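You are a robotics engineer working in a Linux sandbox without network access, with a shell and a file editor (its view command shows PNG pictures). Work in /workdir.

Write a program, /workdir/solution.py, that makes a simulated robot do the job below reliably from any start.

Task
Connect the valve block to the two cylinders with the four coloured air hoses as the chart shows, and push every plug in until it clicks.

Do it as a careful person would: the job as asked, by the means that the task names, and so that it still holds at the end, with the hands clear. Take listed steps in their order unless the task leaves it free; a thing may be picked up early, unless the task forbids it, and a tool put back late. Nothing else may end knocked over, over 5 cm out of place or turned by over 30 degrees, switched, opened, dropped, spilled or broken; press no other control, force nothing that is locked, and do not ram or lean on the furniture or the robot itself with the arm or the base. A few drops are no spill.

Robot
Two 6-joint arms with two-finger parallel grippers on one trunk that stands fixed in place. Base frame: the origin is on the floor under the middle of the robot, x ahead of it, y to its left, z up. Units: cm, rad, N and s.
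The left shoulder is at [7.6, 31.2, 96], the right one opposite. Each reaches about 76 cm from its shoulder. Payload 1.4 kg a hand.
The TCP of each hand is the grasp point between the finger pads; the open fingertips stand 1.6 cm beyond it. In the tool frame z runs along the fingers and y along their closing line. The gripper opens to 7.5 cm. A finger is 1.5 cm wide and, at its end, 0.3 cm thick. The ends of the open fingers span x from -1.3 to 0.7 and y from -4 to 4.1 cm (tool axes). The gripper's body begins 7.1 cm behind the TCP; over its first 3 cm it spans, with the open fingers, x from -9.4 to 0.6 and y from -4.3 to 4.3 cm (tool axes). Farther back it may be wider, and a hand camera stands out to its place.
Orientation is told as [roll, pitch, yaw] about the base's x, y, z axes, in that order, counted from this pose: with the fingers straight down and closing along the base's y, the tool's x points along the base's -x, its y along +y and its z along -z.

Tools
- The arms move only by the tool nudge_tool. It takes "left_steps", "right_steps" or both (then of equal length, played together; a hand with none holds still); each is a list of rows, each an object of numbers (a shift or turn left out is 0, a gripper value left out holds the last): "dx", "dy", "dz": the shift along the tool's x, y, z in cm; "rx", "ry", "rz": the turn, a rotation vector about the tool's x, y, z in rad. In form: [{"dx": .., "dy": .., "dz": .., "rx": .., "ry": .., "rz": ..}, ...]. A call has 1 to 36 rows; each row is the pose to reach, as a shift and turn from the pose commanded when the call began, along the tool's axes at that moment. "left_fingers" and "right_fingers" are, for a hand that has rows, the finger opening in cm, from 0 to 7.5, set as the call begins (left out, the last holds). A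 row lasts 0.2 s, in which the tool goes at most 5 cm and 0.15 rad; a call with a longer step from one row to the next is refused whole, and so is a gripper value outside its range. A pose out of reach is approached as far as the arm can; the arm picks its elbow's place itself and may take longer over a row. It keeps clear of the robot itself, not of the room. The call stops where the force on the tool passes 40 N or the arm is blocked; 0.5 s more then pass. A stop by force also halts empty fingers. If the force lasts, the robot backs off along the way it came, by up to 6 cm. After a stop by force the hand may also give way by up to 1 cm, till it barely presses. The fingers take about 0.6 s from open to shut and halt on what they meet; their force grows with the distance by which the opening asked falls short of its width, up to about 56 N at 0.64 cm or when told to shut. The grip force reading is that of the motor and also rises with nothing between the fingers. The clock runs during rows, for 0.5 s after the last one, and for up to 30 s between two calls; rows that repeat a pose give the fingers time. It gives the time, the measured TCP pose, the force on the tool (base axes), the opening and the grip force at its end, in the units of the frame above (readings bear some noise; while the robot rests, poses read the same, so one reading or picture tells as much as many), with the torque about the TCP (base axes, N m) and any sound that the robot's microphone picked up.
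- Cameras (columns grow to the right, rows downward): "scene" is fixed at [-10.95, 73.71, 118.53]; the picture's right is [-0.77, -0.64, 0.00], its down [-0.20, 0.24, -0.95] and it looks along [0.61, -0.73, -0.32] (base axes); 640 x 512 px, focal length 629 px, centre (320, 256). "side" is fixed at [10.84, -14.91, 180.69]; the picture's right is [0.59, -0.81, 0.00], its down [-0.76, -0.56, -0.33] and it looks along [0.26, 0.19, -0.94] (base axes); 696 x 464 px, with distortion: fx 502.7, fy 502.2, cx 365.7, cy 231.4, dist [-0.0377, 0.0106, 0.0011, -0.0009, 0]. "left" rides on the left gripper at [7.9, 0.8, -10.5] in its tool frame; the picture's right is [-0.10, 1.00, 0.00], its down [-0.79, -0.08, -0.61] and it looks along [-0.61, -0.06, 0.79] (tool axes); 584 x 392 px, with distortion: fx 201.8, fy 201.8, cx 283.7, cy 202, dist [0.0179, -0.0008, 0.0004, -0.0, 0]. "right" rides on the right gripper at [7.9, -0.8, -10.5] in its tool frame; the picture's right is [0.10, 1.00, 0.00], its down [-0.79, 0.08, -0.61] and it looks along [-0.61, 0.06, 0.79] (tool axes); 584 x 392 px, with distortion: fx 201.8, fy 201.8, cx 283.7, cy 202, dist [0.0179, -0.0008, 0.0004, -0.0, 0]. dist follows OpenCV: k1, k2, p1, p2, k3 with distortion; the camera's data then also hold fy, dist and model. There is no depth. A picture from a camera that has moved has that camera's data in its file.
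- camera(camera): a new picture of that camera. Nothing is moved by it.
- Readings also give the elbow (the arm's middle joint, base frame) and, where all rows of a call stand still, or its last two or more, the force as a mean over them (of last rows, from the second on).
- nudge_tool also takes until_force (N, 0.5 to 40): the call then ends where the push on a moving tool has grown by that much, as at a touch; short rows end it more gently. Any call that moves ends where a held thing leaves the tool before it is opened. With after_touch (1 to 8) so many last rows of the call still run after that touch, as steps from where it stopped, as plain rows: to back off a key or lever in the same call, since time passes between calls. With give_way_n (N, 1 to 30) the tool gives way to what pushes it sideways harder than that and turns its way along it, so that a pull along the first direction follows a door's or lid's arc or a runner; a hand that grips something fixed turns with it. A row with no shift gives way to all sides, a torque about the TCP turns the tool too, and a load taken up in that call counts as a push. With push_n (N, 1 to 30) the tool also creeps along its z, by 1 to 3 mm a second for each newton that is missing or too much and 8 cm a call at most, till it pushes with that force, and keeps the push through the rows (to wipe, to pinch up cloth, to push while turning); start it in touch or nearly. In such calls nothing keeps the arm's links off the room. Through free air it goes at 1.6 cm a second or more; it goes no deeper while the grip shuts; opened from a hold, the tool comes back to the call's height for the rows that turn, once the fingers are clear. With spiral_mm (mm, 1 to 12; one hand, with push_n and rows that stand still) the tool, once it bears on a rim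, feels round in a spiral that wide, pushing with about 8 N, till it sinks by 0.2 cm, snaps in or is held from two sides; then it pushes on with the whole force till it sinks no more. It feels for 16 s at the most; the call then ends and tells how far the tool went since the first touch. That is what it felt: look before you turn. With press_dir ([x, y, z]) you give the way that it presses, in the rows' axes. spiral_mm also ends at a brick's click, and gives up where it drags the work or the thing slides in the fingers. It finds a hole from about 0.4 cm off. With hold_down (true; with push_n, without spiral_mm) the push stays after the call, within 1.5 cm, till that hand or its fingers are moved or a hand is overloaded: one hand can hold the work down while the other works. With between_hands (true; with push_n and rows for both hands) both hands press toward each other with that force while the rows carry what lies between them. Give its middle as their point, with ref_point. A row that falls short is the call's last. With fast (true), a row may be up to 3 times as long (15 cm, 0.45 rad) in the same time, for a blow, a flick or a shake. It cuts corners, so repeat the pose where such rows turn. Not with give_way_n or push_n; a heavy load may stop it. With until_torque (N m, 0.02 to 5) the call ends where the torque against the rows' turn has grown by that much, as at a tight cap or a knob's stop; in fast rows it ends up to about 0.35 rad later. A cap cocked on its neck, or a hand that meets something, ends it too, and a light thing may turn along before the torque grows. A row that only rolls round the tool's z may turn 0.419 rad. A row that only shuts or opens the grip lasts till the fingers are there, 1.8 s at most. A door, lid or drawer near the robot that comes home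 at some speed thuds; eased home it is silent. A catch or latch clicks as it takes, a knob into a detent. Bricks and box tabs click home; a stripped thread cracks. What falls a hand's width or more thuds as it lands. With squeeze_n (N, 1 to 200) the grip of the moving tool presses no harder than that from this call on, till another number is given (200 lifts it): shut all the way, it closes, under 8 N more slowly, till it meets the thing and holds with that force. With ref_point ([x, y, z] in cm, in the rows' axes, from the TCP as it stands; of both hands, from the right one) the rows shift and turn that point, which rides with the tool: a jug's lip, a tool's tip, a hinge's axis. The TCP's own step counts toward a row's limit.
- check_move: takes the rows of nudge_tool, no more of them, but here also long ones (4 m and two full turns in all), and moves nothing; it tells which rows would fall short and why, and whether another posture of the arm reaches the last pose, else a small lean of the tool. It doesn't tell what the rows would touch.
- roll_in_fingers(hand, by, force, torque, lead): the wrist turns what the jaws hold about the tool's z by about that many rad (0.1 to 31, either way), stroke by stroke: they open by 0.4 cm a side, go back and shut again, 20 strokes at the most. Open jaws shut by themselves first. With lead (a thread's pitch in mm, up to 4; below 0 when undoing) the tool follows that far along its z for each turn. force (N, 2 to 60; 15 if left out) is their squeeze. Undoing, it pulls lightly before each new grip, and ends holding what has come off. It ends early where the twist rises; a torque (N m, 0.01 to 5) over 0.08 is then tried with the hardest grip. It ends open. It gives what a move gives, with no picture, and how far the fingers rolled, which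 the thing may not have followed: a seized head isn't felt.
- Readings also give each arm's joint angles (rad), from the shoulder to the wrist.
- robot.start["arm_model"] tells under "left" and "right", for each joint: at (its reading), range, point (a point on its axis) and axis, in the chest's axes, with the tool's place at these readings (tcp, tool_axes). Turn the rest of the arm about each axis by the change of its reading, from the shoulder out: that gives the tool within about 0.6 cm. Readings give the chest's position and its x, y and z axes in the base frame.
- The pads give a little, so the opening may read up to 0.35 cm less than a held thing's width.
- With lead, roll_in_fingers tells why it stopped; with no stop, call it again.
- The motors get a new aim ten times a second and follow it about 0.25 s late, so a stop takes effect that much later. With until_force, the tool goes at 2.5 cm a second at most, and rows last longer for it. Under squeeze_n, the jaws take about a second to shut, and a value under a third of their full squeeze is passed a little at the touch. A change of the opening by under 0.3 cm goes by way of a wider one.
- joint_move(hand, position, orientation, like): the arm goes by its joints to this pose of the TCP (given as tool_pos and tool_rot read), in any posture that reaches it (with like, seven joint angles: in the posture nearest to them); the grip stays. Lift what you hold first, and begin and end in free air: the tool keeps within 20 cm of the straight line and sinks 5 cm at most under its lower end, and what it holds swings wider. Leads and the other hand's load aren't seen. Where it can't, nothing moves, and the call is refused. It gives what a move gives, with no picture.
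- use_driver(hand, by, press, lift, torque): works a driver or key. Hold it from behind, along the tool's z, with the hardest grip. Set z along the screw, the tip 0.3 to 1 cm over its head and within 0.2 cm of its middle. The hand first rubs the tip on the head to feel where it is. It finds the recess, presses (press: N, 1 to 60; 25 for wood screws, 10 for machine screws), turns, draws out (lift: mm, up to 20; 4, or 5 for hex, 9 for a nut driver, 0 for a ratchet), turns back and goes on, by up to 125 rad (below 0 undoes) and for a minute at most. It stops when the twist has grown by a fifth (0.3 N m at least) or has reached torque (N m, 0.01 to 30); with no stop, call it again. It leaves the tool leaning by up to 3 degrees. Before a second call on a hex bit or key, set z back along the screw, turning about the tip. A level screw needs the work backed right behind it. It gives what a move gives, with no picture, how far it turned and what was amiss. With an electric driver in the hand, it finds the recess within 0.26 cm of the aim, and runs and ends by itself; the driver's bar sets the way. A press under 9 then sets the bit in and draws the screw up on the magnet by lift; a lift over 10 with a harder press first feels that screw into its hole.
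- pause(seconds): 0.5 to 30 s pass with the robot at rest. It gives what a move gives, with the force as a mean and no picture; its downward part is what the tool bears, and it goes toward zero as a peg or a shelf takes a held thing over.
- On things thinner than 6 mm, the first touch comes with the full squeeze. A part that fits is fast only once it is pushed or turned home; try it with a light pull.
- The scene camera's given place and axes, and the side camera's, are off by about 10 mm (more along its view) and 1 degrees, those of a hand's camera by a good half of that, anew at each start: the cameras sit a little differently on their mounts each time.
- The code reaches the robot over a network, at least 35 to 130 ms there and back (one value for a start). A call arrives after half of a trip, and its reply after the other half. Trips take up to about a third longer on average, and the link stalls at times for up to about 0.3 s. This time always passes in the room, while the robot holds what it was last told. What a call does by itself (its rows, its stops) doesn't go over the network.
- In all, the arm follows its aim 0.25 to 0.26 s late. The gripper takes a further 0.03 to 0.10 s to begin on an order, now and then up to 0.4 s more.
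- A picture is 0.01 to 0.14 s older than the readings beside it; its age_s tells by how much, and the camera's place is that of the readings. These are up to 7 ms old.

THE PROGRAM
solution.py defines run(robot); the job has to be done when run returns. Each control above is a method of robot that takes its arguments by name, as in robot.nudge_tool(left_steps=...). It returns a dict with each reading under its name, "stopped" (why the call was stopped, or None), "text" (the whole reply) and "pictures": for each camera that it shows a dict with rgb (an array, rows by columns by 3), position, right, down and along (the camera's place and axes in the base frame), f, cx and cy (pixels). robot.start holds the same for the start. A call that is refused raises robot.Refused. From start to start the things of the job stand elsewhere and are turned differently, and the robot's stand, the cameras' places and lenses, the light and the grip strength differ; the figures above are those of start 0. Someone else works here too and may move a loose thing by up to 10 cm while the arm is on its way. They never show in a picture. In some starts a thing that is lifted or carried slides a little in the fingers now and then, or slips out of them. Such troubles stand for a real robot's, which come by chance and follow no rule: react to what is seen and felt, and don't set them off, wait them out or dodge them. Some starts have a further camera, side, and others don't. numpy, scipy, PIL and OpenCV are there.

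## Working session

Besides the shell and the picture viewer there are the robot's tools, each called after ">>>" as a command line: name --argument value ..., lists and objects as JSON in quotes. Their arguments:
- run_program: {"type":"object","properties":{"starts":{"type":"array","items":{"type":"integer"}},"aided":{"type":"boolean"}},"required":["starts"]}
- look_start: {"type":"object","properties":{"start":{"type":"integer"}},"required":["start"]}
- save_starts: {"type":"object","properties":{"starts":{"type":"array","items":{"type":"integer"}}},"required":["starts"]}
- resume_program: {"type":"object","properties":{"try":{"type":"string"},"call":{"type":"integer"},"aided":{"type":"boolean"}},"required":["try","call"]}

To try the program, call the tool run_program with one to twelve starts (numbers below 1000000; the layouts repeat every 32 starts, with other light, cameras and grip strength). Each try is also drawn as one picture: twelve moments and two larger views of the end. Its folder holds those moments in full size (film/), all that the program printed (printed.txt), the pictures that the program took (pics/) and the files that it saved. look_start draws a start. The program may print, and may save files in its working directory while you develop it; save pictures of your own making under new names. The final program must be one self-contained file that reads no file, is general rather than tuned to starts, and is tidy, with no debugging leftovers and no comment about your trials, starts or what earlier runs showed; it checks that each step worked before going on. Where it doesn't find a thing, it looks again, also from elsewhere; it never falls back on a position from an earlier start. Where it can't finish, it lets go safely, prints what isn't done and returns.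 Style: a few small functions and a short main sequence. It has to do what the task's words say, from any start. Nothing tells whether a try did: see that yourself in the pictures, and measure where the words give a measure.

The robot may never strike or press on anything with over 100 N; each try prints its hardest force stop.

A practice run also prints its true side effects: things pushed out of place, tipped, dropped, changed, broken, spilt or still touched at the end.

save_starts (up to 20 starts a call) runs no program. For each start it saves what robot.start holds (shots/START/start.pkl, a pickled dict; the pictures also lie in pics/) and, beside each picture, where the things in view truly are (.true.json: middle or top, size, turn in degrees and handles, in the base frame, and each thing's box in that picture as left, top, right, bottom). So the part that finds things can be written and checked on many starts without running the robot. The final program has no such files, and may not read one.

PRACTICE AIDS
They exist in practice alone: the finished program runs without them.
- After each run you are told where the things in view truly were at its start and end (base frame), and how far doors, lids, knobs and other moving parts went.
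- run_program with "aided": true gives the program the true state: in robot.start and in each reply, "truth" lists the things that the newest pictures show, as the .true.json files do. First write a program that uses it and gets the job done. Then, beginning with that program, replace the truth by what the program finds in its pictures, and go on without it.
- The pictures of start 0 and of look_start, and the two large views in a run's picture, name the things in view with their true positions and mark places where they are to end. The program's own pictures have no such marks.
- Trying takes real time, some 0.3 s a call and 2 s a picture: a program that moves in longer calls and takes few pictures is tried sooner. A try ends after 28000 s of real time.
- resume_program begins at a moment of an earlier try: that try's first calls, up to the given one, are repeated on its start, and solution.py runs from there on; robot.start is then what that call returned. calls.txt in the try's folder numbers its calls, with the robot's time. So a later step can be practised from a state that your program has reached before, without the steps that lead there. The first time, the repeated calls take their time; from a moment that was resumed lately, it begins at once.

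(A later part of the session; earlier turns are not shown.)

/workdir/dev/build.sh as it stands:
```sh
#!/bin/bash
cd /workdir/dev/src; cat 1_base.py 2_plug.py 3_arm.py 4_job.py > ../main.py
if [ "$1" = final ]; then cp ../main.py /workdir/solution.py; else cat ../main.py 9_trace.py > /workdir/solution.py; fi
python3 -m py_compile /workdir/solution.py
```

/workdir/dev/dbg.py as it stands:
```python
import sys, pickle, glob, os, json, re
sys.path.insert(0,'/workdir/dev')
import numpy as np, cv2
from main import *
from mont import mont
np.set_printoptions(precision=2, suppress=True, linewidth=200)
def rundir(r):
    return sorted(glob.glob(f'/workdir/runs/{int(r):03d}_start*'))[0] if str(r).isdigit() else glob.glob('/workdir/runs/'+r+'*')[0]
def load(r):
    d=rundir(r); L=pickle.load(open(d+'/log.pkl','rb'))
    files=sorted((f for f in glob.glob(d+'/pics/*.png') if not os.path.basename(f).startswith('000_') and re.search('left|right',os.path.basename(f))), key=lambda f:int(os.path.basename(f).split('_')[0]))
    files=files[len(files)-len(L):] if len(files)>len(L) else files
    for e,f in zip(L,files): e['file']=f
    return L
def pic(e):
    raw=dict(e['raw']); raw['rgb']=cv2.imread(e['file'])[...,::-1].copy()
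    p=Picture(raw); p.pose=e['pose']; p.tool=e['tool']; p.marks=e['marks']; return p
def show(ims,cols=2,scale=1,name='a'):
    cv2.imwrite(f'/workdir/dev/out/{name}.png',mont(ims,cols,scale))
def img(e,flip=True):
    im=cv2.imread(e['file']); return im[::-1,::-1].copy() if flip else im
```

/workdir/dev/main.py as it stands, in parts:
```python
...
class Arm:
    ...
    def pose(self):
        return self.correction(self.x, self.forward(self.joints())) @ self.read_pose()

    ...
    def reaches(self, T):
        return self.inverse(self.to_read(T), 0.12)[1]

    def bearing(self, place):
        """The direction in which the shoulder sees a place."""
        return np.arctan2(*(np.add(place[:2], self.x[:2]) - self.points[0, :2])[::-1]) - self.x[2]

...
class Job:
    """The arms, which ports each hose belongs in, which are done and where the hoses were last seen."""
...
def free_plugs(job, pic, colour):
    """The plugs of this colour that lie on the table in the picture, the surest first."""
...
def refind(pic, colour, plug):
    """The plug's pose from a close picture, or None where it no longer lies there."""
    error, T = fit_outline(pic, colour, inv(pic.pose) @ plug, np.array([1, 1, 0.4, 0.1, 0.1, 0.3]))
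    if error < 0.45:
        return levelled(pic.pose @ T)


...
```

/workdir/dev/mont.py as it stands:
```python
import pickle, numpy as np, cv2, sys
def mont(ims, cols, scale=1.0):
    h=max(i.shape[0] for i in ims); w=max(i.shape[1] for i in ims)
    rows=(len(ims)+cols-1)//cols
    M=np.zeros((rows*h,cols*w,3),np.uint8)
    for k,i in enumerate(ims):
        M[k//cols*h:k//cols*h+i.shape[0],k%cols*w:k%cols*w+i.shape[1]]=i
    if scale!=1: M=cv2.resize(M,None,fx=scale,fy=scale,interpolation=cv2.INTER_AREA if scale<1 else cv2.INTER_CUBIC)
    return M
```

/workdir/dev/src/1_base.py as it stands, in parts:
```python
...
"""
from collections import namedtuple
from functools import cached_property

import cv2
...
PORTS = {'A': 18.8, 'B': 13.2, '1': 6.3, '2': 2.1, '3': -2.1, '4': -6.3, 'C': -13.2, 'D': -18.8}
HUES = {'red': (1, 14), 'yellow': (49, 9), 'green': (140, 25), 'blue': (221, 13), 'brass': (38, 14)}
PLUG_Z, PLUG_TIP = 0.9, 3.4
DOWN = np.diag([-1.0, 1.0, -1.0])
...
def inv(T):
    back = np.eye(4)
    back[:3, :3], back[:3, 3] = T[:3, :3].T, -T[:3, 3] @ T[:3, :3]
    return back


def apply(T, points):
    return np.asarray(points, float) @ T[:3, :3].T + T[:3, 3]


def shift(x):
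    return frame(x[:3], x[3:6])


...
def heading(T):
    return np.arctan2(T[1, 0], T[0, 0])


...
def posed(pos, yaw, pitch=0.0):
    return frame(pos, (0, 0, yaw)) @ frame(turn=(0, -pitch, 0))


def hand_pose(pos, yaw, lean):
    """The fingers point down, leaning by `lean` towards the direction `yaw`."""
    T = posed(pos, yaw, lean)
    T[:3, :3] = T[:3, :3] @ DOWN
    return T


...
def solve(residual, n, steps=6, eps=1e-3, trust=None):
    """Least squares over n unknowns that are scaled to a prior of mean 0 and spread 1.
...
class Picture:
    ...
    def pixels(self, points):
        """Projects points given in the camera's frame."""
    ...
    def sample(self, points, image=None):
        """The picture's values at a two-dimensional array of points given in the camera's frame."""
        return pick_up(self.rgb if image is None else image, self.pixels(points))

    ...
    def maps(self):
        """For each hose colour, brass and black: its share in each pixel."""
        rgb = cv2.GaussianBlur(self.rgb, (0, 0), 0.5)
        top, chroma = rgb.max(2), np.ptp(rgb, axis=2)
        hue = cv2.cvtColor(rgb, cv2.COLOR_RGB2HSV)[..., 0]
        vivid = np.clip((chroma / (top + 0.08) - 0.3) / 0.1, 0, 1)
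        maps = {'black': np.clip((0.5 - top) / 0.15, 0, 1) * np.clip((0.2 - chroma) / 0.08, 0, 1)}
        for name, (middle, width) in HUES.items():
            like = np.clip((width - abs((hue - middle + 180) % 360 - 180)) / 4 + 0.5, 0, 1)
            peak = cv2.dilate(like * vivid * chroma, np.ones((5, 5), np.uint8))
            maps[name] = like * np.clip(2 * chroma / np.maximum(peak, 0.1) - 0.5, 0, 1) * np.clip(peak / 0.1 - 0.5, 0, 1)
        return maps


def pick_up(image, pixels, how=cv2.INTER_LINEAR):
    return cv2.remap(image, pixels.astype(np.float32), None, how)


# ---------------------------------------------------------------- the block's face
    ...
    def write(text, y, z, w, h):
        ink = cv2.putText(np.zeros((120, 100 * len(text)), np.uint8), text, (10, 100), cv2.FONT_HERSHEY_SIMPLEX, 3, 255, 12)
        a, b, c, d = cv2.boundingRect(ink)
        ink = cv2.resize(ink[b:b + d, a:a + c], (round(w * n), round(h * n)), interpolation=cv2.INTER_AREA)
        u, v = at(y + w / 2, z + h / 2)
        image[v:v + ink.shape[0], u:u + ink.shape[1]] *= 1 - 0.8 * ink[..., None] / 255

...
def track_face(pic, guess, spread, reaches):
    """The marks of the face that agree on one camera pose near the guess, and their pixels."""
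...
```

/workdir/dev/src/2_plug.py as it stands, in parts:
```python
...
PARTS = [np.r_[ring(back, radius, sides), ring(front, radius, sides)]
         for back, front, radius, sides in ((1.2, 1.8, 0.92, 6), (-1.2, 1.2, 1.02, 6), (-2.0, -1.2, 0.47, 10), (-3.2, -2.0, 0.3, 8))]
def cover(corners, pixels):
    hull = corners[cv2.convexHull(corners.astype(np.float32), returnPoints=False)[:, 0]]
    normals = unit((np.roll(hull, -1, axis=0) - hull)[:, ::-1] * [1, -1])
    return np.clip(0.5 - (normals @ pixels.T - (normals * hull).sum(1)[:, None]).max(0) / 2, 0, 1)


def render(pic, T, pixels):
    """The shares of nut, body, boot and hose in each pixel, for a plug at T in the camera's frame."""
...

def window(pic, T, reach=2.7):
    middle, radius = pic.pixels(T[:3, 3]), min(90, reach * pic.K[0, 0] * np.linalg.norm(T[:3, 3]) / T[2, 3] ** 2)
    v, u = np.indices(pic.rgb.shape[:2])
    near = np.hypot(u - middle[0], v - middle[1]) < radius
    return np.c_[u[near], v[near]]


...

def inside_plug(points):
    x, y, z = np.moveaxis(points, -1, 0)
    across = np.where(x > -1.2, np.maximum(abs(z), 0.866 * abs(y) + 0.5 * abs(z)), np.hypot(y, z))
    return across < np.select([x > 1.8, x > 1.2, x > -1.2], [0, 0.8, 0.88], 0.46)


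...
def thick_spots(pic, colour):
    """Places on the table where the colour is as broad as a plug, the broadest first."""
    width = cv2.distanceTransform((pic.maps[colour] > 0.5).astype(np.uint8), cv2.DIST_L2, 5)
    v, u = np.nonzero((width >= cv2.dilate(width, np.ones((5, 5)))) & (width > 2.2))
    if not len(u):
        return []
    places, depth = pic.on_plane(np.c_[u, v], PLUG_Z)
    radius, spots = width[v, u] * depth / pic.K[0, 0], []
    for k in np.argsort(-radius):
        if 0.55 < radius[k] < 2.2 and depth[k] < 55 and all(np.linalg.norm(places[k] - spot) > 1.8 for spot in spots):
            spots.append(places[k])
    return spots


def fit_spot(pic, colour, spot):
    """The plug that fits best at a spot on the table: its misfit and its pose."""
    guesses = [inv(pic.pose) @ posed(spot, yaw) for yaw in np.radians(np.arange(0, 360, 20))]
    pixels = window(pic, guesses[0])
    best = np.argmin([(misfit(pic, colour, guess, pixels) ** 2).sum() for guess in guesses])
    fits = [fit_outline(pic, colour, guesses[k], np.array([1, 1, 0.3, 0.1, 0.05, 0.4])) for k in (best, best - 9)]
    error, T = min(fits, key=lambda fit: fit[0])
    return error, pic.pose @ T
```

View /workdir/dev/out/a.png

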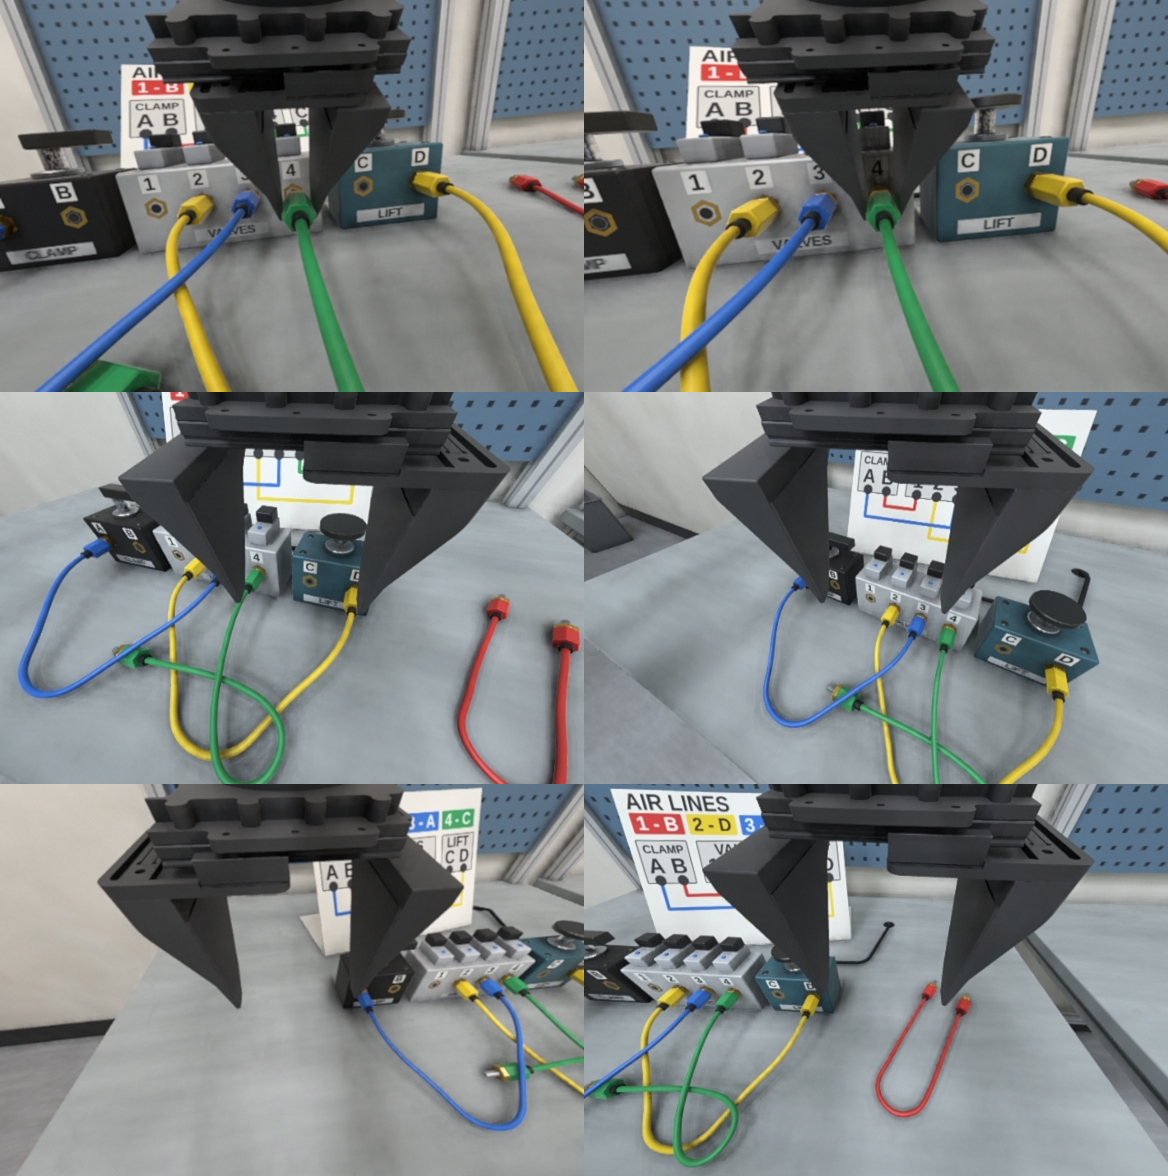

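```bash
cd /workdir/dev
cat >> dbg.py <<'E'
class Fake:
    def __init__(s,n): s.start=pickle.load(open(f'/workdir/shots/{n}/start.pkl','rb'))
def fakejob(n=10,y=-2):
    j=Job(Fake(n)); j.wiring={'red': '1B', 'yellow': '2D', 'blue': '3A', 'green': '4C'}
    for a in j.arms: a.x[1]=y
    return j
E
python3 - <<'E'
from dbg import *
j=fakejob(10,0); a=j.arms[0]
print(a.limits.T)
for lean in (0.65,1.1,1.3,1.5,1.8):
  for z in (48,35,22,10):
    row=[]
    for turn in (0,0.5,0.75,1):
        ok=[y for y in range(10,-45,-1) if a.reaches(hand_pose((-5,y,z),a.bearing((-5,y))*turn,lean))]
        row.append((max(ok),min(ok)) if ok else None)
    print(lean,z,row)
import time
t=time.time(); a.reaches(hand_pose((-5,0,20),0,0.6)); print(time.time()-t)
t=time.time(); a.reaches(hand_pose((-5,-50,20),0,0.6)); print(time.time()-t)
L=load(19)
t=time.time(); p=pic(L[16]); print('pic',time.time()-t); t=time.time(); p.maps; print('maps',time.time()-t)
t=time.time(); print(len(free_plugs(j,p,'yellow'))); print('free',time.time()-t)
t=time.time(); track_face(p,inv(p.pose),(0.7,0.02),(1,.5)); print('track',time.time()-t)
show([cv2.resize(img(L[k])[120:280,200:400],None,fx=3,fy=3,interpolation=cv2.INTER_CUBIC) for k in (96,97,29,31)],2)
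E
```

```text
[[-2.58 -1.54  0.5  -1.54  0.03 -2.06]
 [ 3.02  2.06  3.05  1.54  3.11  2.06]]
0.65 48 [None, None, None, None]
0.65 35 [(10, 1), (10, -2), (10, -3), (10, -4)]
0.65 22 [(10, -10), (10, -14), (10, -15), (10, -16)]
0.65 10 [(10, -15), (10, -19), (10, -20), (10, -21)]
1.1 48 [(10, 3), (10, -3), (10, -5), (10, -6)]
1.1 35 [(10, -11), (10, -19), (10, -21), (10, -22)]
1.1 22 [(10, -19), (10, -26), (10, -28), (10, -29)]
1.1 10 [(10, -21), (10, -29), (10, -31), (10, -32)]
1.3 48 [(10, -5), (10, -13), (10, -15), (10, -16)]
1.3 35 [(10, -17), (10, -25), (10, -27), (10, -28)]
1.3 22 [(10, -22), (10, -30), (10, -33), (10, -33)]
1.3 10 [(10, -24), (10, -32), (10, -34), (10, -35)]
1.5 48 [(10, -13), (10, -20), (10, -22), (10, -23)]
1.5 35 [(10, -22), (10, -29), (10, -31), (10, -32)]
1.5 22 [(10, -25), (10, -33), (10, -35), (10, -36)]
1.5 10 [(1, -26), (-6, -33), (-8, -35), (-9, -36)]
1.8 48 [(10, -20), (10, -27), (10, -29), (10, -30)]
1.8 35 [(10, -24), (10, -32), (10, -35), (10, -36)]
1.8 22 [(-20, -25), (-17, -34), (-17, -36), (-17, -37)]
1.8 10 [None, (-25, -32), (-26, -34), (-26, -35)]
0.004021167755126953
0.020869970321655273
pic 0.04121088981628418
maps 0.0713038444519043
2
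free 0.38782358169555664
track 0.05792427062988281
```

View /workdir/dev/out/a.png

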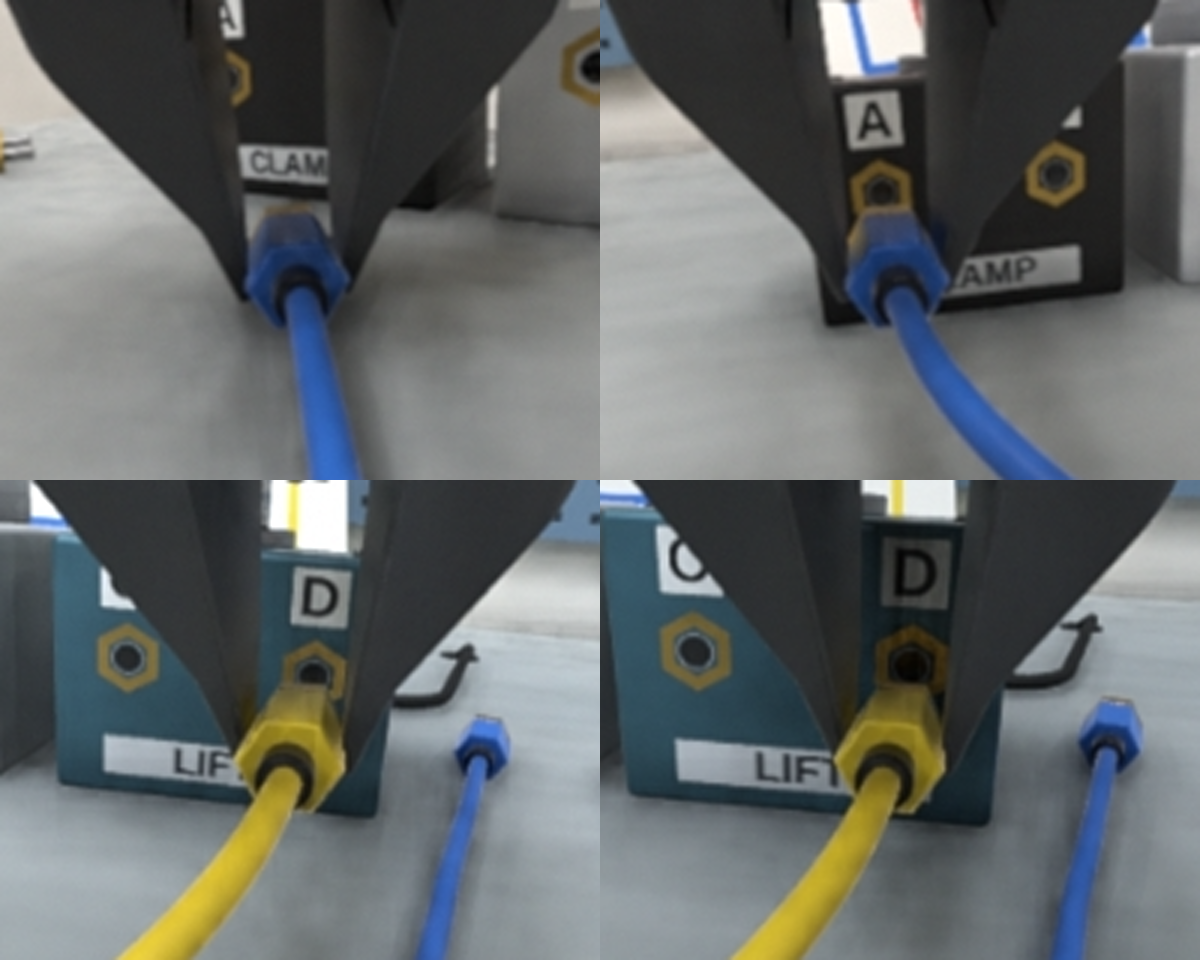

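```bash
cd /workdir/dev; python3 - <<'E'
s=open('src/1_base.py').read()
s=s.replace('''        return maps

''','''        return maps

    def others(self, colour):
        """Where hoses of the other colours show."""
        return cv2.dilate(np.max([self.maps[name] for name in COLOURS if name != colour], axis=0), np.ones((3, 3)))

''')
s=s.replace("PLUG_Z, PLUG_TIP","COLOURS = ('red', 'yellow', 'green', 'blue')\nPLUG_Z, PLUG_TIP")
s+='''
# ---------------------------------------------------------------- the chart

def chart_rows(pic):
    """The colours of the thin upright lines on white, from left to right, along rows across the chart."""
    y, z = np.meshgrid(np.arange(40, -40, -0.2), np.arange(0, 30, 0.2))
    for slope in np.arange(-0.15, 0.16, 0.03):
        points = apply(inv(pic.pose), np.stack([20 + 0.4 * z, y, z + slope * y], -1))
        paper = cv2.morphologyEx(pic.sample(points).min(2), cv2.MORPH_CLOSE, np.ones((1, 9))) > 0.8
        shares = np.array([np.full(y.shape, 0.3)] + [pic.sample(points, pic.maps[colour]) * paper for colour in COLOURS])
        for row in shares.argmax(0):
            runs = [(COLOURS[k - 1], len(list(run))) for k, run in groupby(row) if k]
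            if all(width < 7 for _, width in runs):
                yield tuple(colour for colour, _ in runs)


def read_wiring(pic):
    """Each colour's two ports. The chart draws the ports in a row, in the order of the block, with a line under each."""
    votes = Counter(row for row in chart_rows(pic) if sorted(row) == sorted(2 * COLOURS)).most_common(2) + [(None, 0)] * 2
    if votes[0][1] >= 4 + 3 * votes[1][1]:
        return {colour: sorted(port for port, line in zip(PORTS, votes[0][0]) if line == colour) for colour in COLOURS}

'''
s=s.replace("from collections import namedtuple\nfrom functools import cached_property\n","from collections import Counter, namedtuple\nfrom functools import cached_property\nfrom itertools import groupby\n")
open('src/1_base.py','w').write(s)

s=open('src/2_plug.py').read()
s=s.replace("np.clip(0.5 - (normals @ pixels.T","np.clip(0.38 - (normals @ pixels.T")
a=s.index('def window('); b=s.index('def inside_plug')
s=s[:a]+'''Patch = namedtuple('Patch', 'pixels own brass black open')


def patch_round(pic, colour, T):
    """The pixels round a plug, their colours, and how far they are not hidden by other hoses."""
    middle, radius = pic.pixels(T[:3, 3]), min(90, 2.7 * pic.K[0, 0] * np.linalg.norm(T[:3, 3]) / T[2, 3] ** 2)
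    v, u = np.indices(pic.rgb.shape[:2])
    near = np.hypot(u - middle[0], v - middle[1]) < radius
    own, brass, black = (pic.maps[name][near] for name in (colour, 'brass', 'black'))
    if colour == 'yellow':
        own = np.maximum(own, brass)
    return Patch(np.c_[u[near], v[near]], own, brass, black, 1 - 0.8 * pic.others(colour)[near] * (1 - np.maximum(own, brass)))


def misfit(pic, colour, T, patch):
    nut, body, boot, hose = render(pic, T, patch.pixels)
    if colour == 'yellow':
        errors = nut + body + hose - patch.own, 0.7 * boot * (1 - patch.black), 0.3 * nut * np.clip(patch.own - 2 * patch.brass + 0.5, 0, 1)
    else:
        errors = body + hose - patch.own, 0.7 * boot * (1 - patch.black), 0.7 * (nut - patch.brass)
    return (errors * patch.open).ravel()


def fit_outline(pic, colour, T, spread):
    """Moves a plug, given in the camera's frame, onto its colours: the share left unexplained, and its pose."""
    patch = patch_round(pic, colour, T)
    T = T @ shift(solve(lambda z: misfit(pic, colour, T @ shift(z * spread), patch), 6, 10, 1e-2)[0] * spread)
    return ((misfit(pic, colour, T, patch) ** 2).sum() + 1) / (render(pic, T, patch.pixels)[:2].sum(0) @ patch.open + 0.1), T


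'''+s[b:]
s=s.replace('''    width = cv2.distanceTransform((pic.maps[colour] > 0.5).astype(np.uint8), cv2.DIST_L2, 5)
''','''    own = pic.maps[colour]
    bridged = np.minimum(cv2.morphologyEx(own, cv2.MORPH_CLOSE, np.ones((11, 11))), pic.others(colour))
    width = cv2.distanceTransform((np.maximum(own, bridged) > 0.5).astype(np.uint8), cv2.DIST_L2, 5)
''')
s=s.replace('''    pixels = window(pic, guesses[0])
    best = np.argmin([(misfit(pic, colour, guess, pixels) ** 2).sum() for guess in guesses])''','''    patch = patch_round(pic, colour, guesses[0])
    best = np.argmin([(misfit(pic, colour, guess, patch) ** 2).sum() for guess in guesses])''')
open('src/2_plug.py','w').write(s)
E
./build.sh; python3 - <<'E'
from dbg import *
import main
L=load(19); j=fakejob()
j.seated=list('2D3A4')
for k in range(126,138):
    p=pic(L[k]); out=[]
    for s in thick_spots(p,'green'):
        e,T=fit_spot(p,'green',s); out.append(f'{e:.2f}@{T[:3,3]} y{np.degrees(heading(T)):.0f}')
    print(k,out)
j.seated=[]
for k,c in ((16,'yellow'),(17,'yellow'),(18,'yellow'),(19,'yellow'),(25,'yellow'),(26,'yellow'),(27,'yellow'),(93,'blue'),(94,'blue'),(95,'blue'),(168,'red'),(169,'red'),(170,'red'),(119,'green'),(120,'green'),(121,'green')):
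    p=pic(L[k]); out=[]
    for s in thick_spots(p,c):
        e,T=fit_spot(p,c,s); out.append(f'{e:.2f}@{T[:3,3]} y{np.degrees(heading(T)):.0f}')
    print(k,c,out)
E
```

```text
126 ['0.45@[ 2.36 -3.97  0.7 ] y23', '0.20@[-12.96   2.85   0.88] y89']
127 ['0.12@[ 0.45 -6.53  1.36] y1']
128 ['0.12@[  0.58 -11.27   1.33] y3', '0.26@[-12.94   2.11   1.28] y87']
129 ['0.12@[ 0.78 -2.89  1.14] y-4', '0.25@[-13.05   2.49   1.31] y90']
130 ['0.12@[-0.54 -6.4   1.28] y-7']
131 []
132 ['0.42@[-0.09 -2.72  1.18] y-31']
133 ['0.11@[ 2.38 -6.54  0.9 ] y-2', '0.16@[-12.88   2.59   0.95] y96']
134 ['0.20@[  2.43 -11.74   1.02] y3', '1.03@[-12.69 -10.81   1.21] y86', '0.80@[-13.19   1.46   0.95] y144', '1.34@[ -9.95 -10.31   0.99] y-36', '0.84@[ -6.21 -11.31   0.77] y-5', '1.53@[-15.15 -10.67   1.06] y84']
135 ['0.14@[ 2.6  -2.63  0.89] y0', '0.18@[-12.82   2.99   1.  ] y94', '1.05@[-12.    -6.48   0.9 ] y-94']
136 ['0.18@[ 1.79 -7.02  1.65] y3', '0.12@[-13.05   2.47   1.21] y94']
137 ['0.12@[ 0.44 -6.58  1.37] y1']
16 yellow ['0.05@[-5.3  29.03  0.66] y6', '0.04@[-4.71 22.81  0.77] y7']
17 yellow ['0.06@[-5.19 29.12  0.63] y6', '0.05@[-4.95 22.93  1.01] y6']
18 yellow ['0.05@[-4.87 22.91  0.95] y7', '0.19@[-5.4  29.11  1.  ] y-175']
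19 yellow ['0.13@[-4.55 22.83  0.88] y5', '0.26@[-4.98 29.15  0.93] y-177']
25 yellow ['0.50@[5.61 3.92 1.66] y159', '0.05@[ -7.33 -11.4    0.66] y-37', '1.17@[53.36  8.57  1.  ] y-169', '0.81@[47.14  7.29  0.9 ] y-162', '0.75@[45.07  6.88  1.09] y-160', '0.64@[-2.98  5.15  0.  ] y-1', '1.29@[0.13 4.27 1.01] y-174']
26 yellow ['0.87@[12.67  6.55  1.79] y-126', '0.89@[19.28 10.35  1.13] y-72', '0.09@[ -6.96 -11.67   0.57] y-37', '1.09@[8.47 6.8  1.28] y-92']
27 yellow ['0.25@[ -7.31 -11.5    0.97] y144']
93 blue ['1.07@[ 5.49 -3.58  1.2 ] y153', '0.07@[-7.76 10.8   0.85] y38', '0.86@[-7.56 -4.26  1.37] y-172']
94 blue ['0.94@[12.5  -5.88  1.49] y77', '1.16@[13.8  -6.62  1.38] y44', '0.08@[-7.65 10.92  0.78] y38', '1.95@[ 8.25 -7.06  0.52] y9', '1.64@[14.25 -8.8   1.27] y-151', '1.28@[ 6.29 -4.46  1.27] y121']
95 blue ['1.60@[25.67 -9.76  1.37] y106', '1.33@[ 38.32 -15.84   1.13] y72', '1.35@[18.31 -7.82  1.45] y44', '1.45@[17.09 -7.78  1.17] y-136', '0.15@[-7.22 11.29  0.59] y39', '4.19@[ 17.41 -10.77   1.11] y73']
168 red ['0.95@[5.89 4.68 1.07] y-18', '0.05@[-3.98 13.81  0.83] y13']
169 red ['0.92@[12.63  2.3   1.31] y48', '1.22@[13.3   1.67  1.33] y107', '0.12@[-3.84 13.86  0.84] y14', '2.09@[8.47 1.31 0.15] y154']
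170 red ['1.84@[27.42 -1.74  1.14] y49', '1.55@[23.3  -0.53  1.35] y92', '1.40@[21.39  0.19  1.42] y96', '1.30@[32.54 -6.5   0.94] y-78', '1.36@[31.11 -6.77  0.98] y-116', '1.16@[12.74 -0.72  0.89] y-82', '0.81@[-2.05 14.29  0.25] y3', '1.36@[10.82 -0.4   1.07] y10', '1.64@[10.78 -1.96  0.21] y-159', '1.49@[12.54 -1.94  0.43] y-156', '1.55@[3.99 0.17 0.84] y2', '1.40@[1.15 0.61 0.82] y3', '1.27@[-1.92  1.23  0.9 ] y-1']
119 green ['0.07@[ 1.77 40.92  0.75] y-31', '0.05@[-1.49 35.57  0.74] y-29']
120 green ['0.06@[-1.65 35.42  0.84] y-31', '0.14@[ 2.6  40.06  0.19] y-33']
121 green ['0.09@[-1.62 35.39  0.88] y-31']
```

```bash
cd /workdir/dev; cat >> dbg.py <<'E'
def overlay(e,T,colour=None,half=45,z=5):
    """T in camera frame"""
    p=pic(e); c=p.pixels(T[:3,3]).astype(int); im=cv2.imread(e['file'])
    M=np.array([[z,0,z*(half-c[0])],[0,z,z*(half-c[1])]],float)
    out=cv2.warpAffine(im,M,(2*half*z,2*half*z),flags=cv2.INTER_CUBIC)
    for part in PARTS:
        q=p.pixels(apply(T,part))*z+M[:,2]; cv2.polylines(out,[cv2.convexHull(q.astype(np.int32))],True,(255,0,255),1)
    outs=[out[::-1,::-1]]
    if colour: outs.append(cv2.warpAffine((np.dstack([p.maps['black'],p.maps[colour],p.maps['brass']])*255).astype(np.uint8),M,(2*half*z,2*half*z))[::-1,::-1])
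    return outs
E
python3 - <<'E'
from dbg import *
L=load(19); ims=[]
for k in (119,120,121):
    p=pic(L[k]); T=refind(p,'green',posed((2,40.6,.9),-.55)); print(T[:3,3],np.degrees(heading(T)),T[2,0]); ims+=overlay(L[k],inv(p.pose)@T,'green',40,5)
show(ims[::2]+ims[1::2],3)
E
```

```text
[ 1.68 40.98  0.83] -30.968936396732932 -0.009894021430471397
[ 1.75 40.62  0.72] -32.3763285177406 0.01880160840925933
[ 1.85 40.61  0.63] -32.07152778010089 -0.05171255875327131
```

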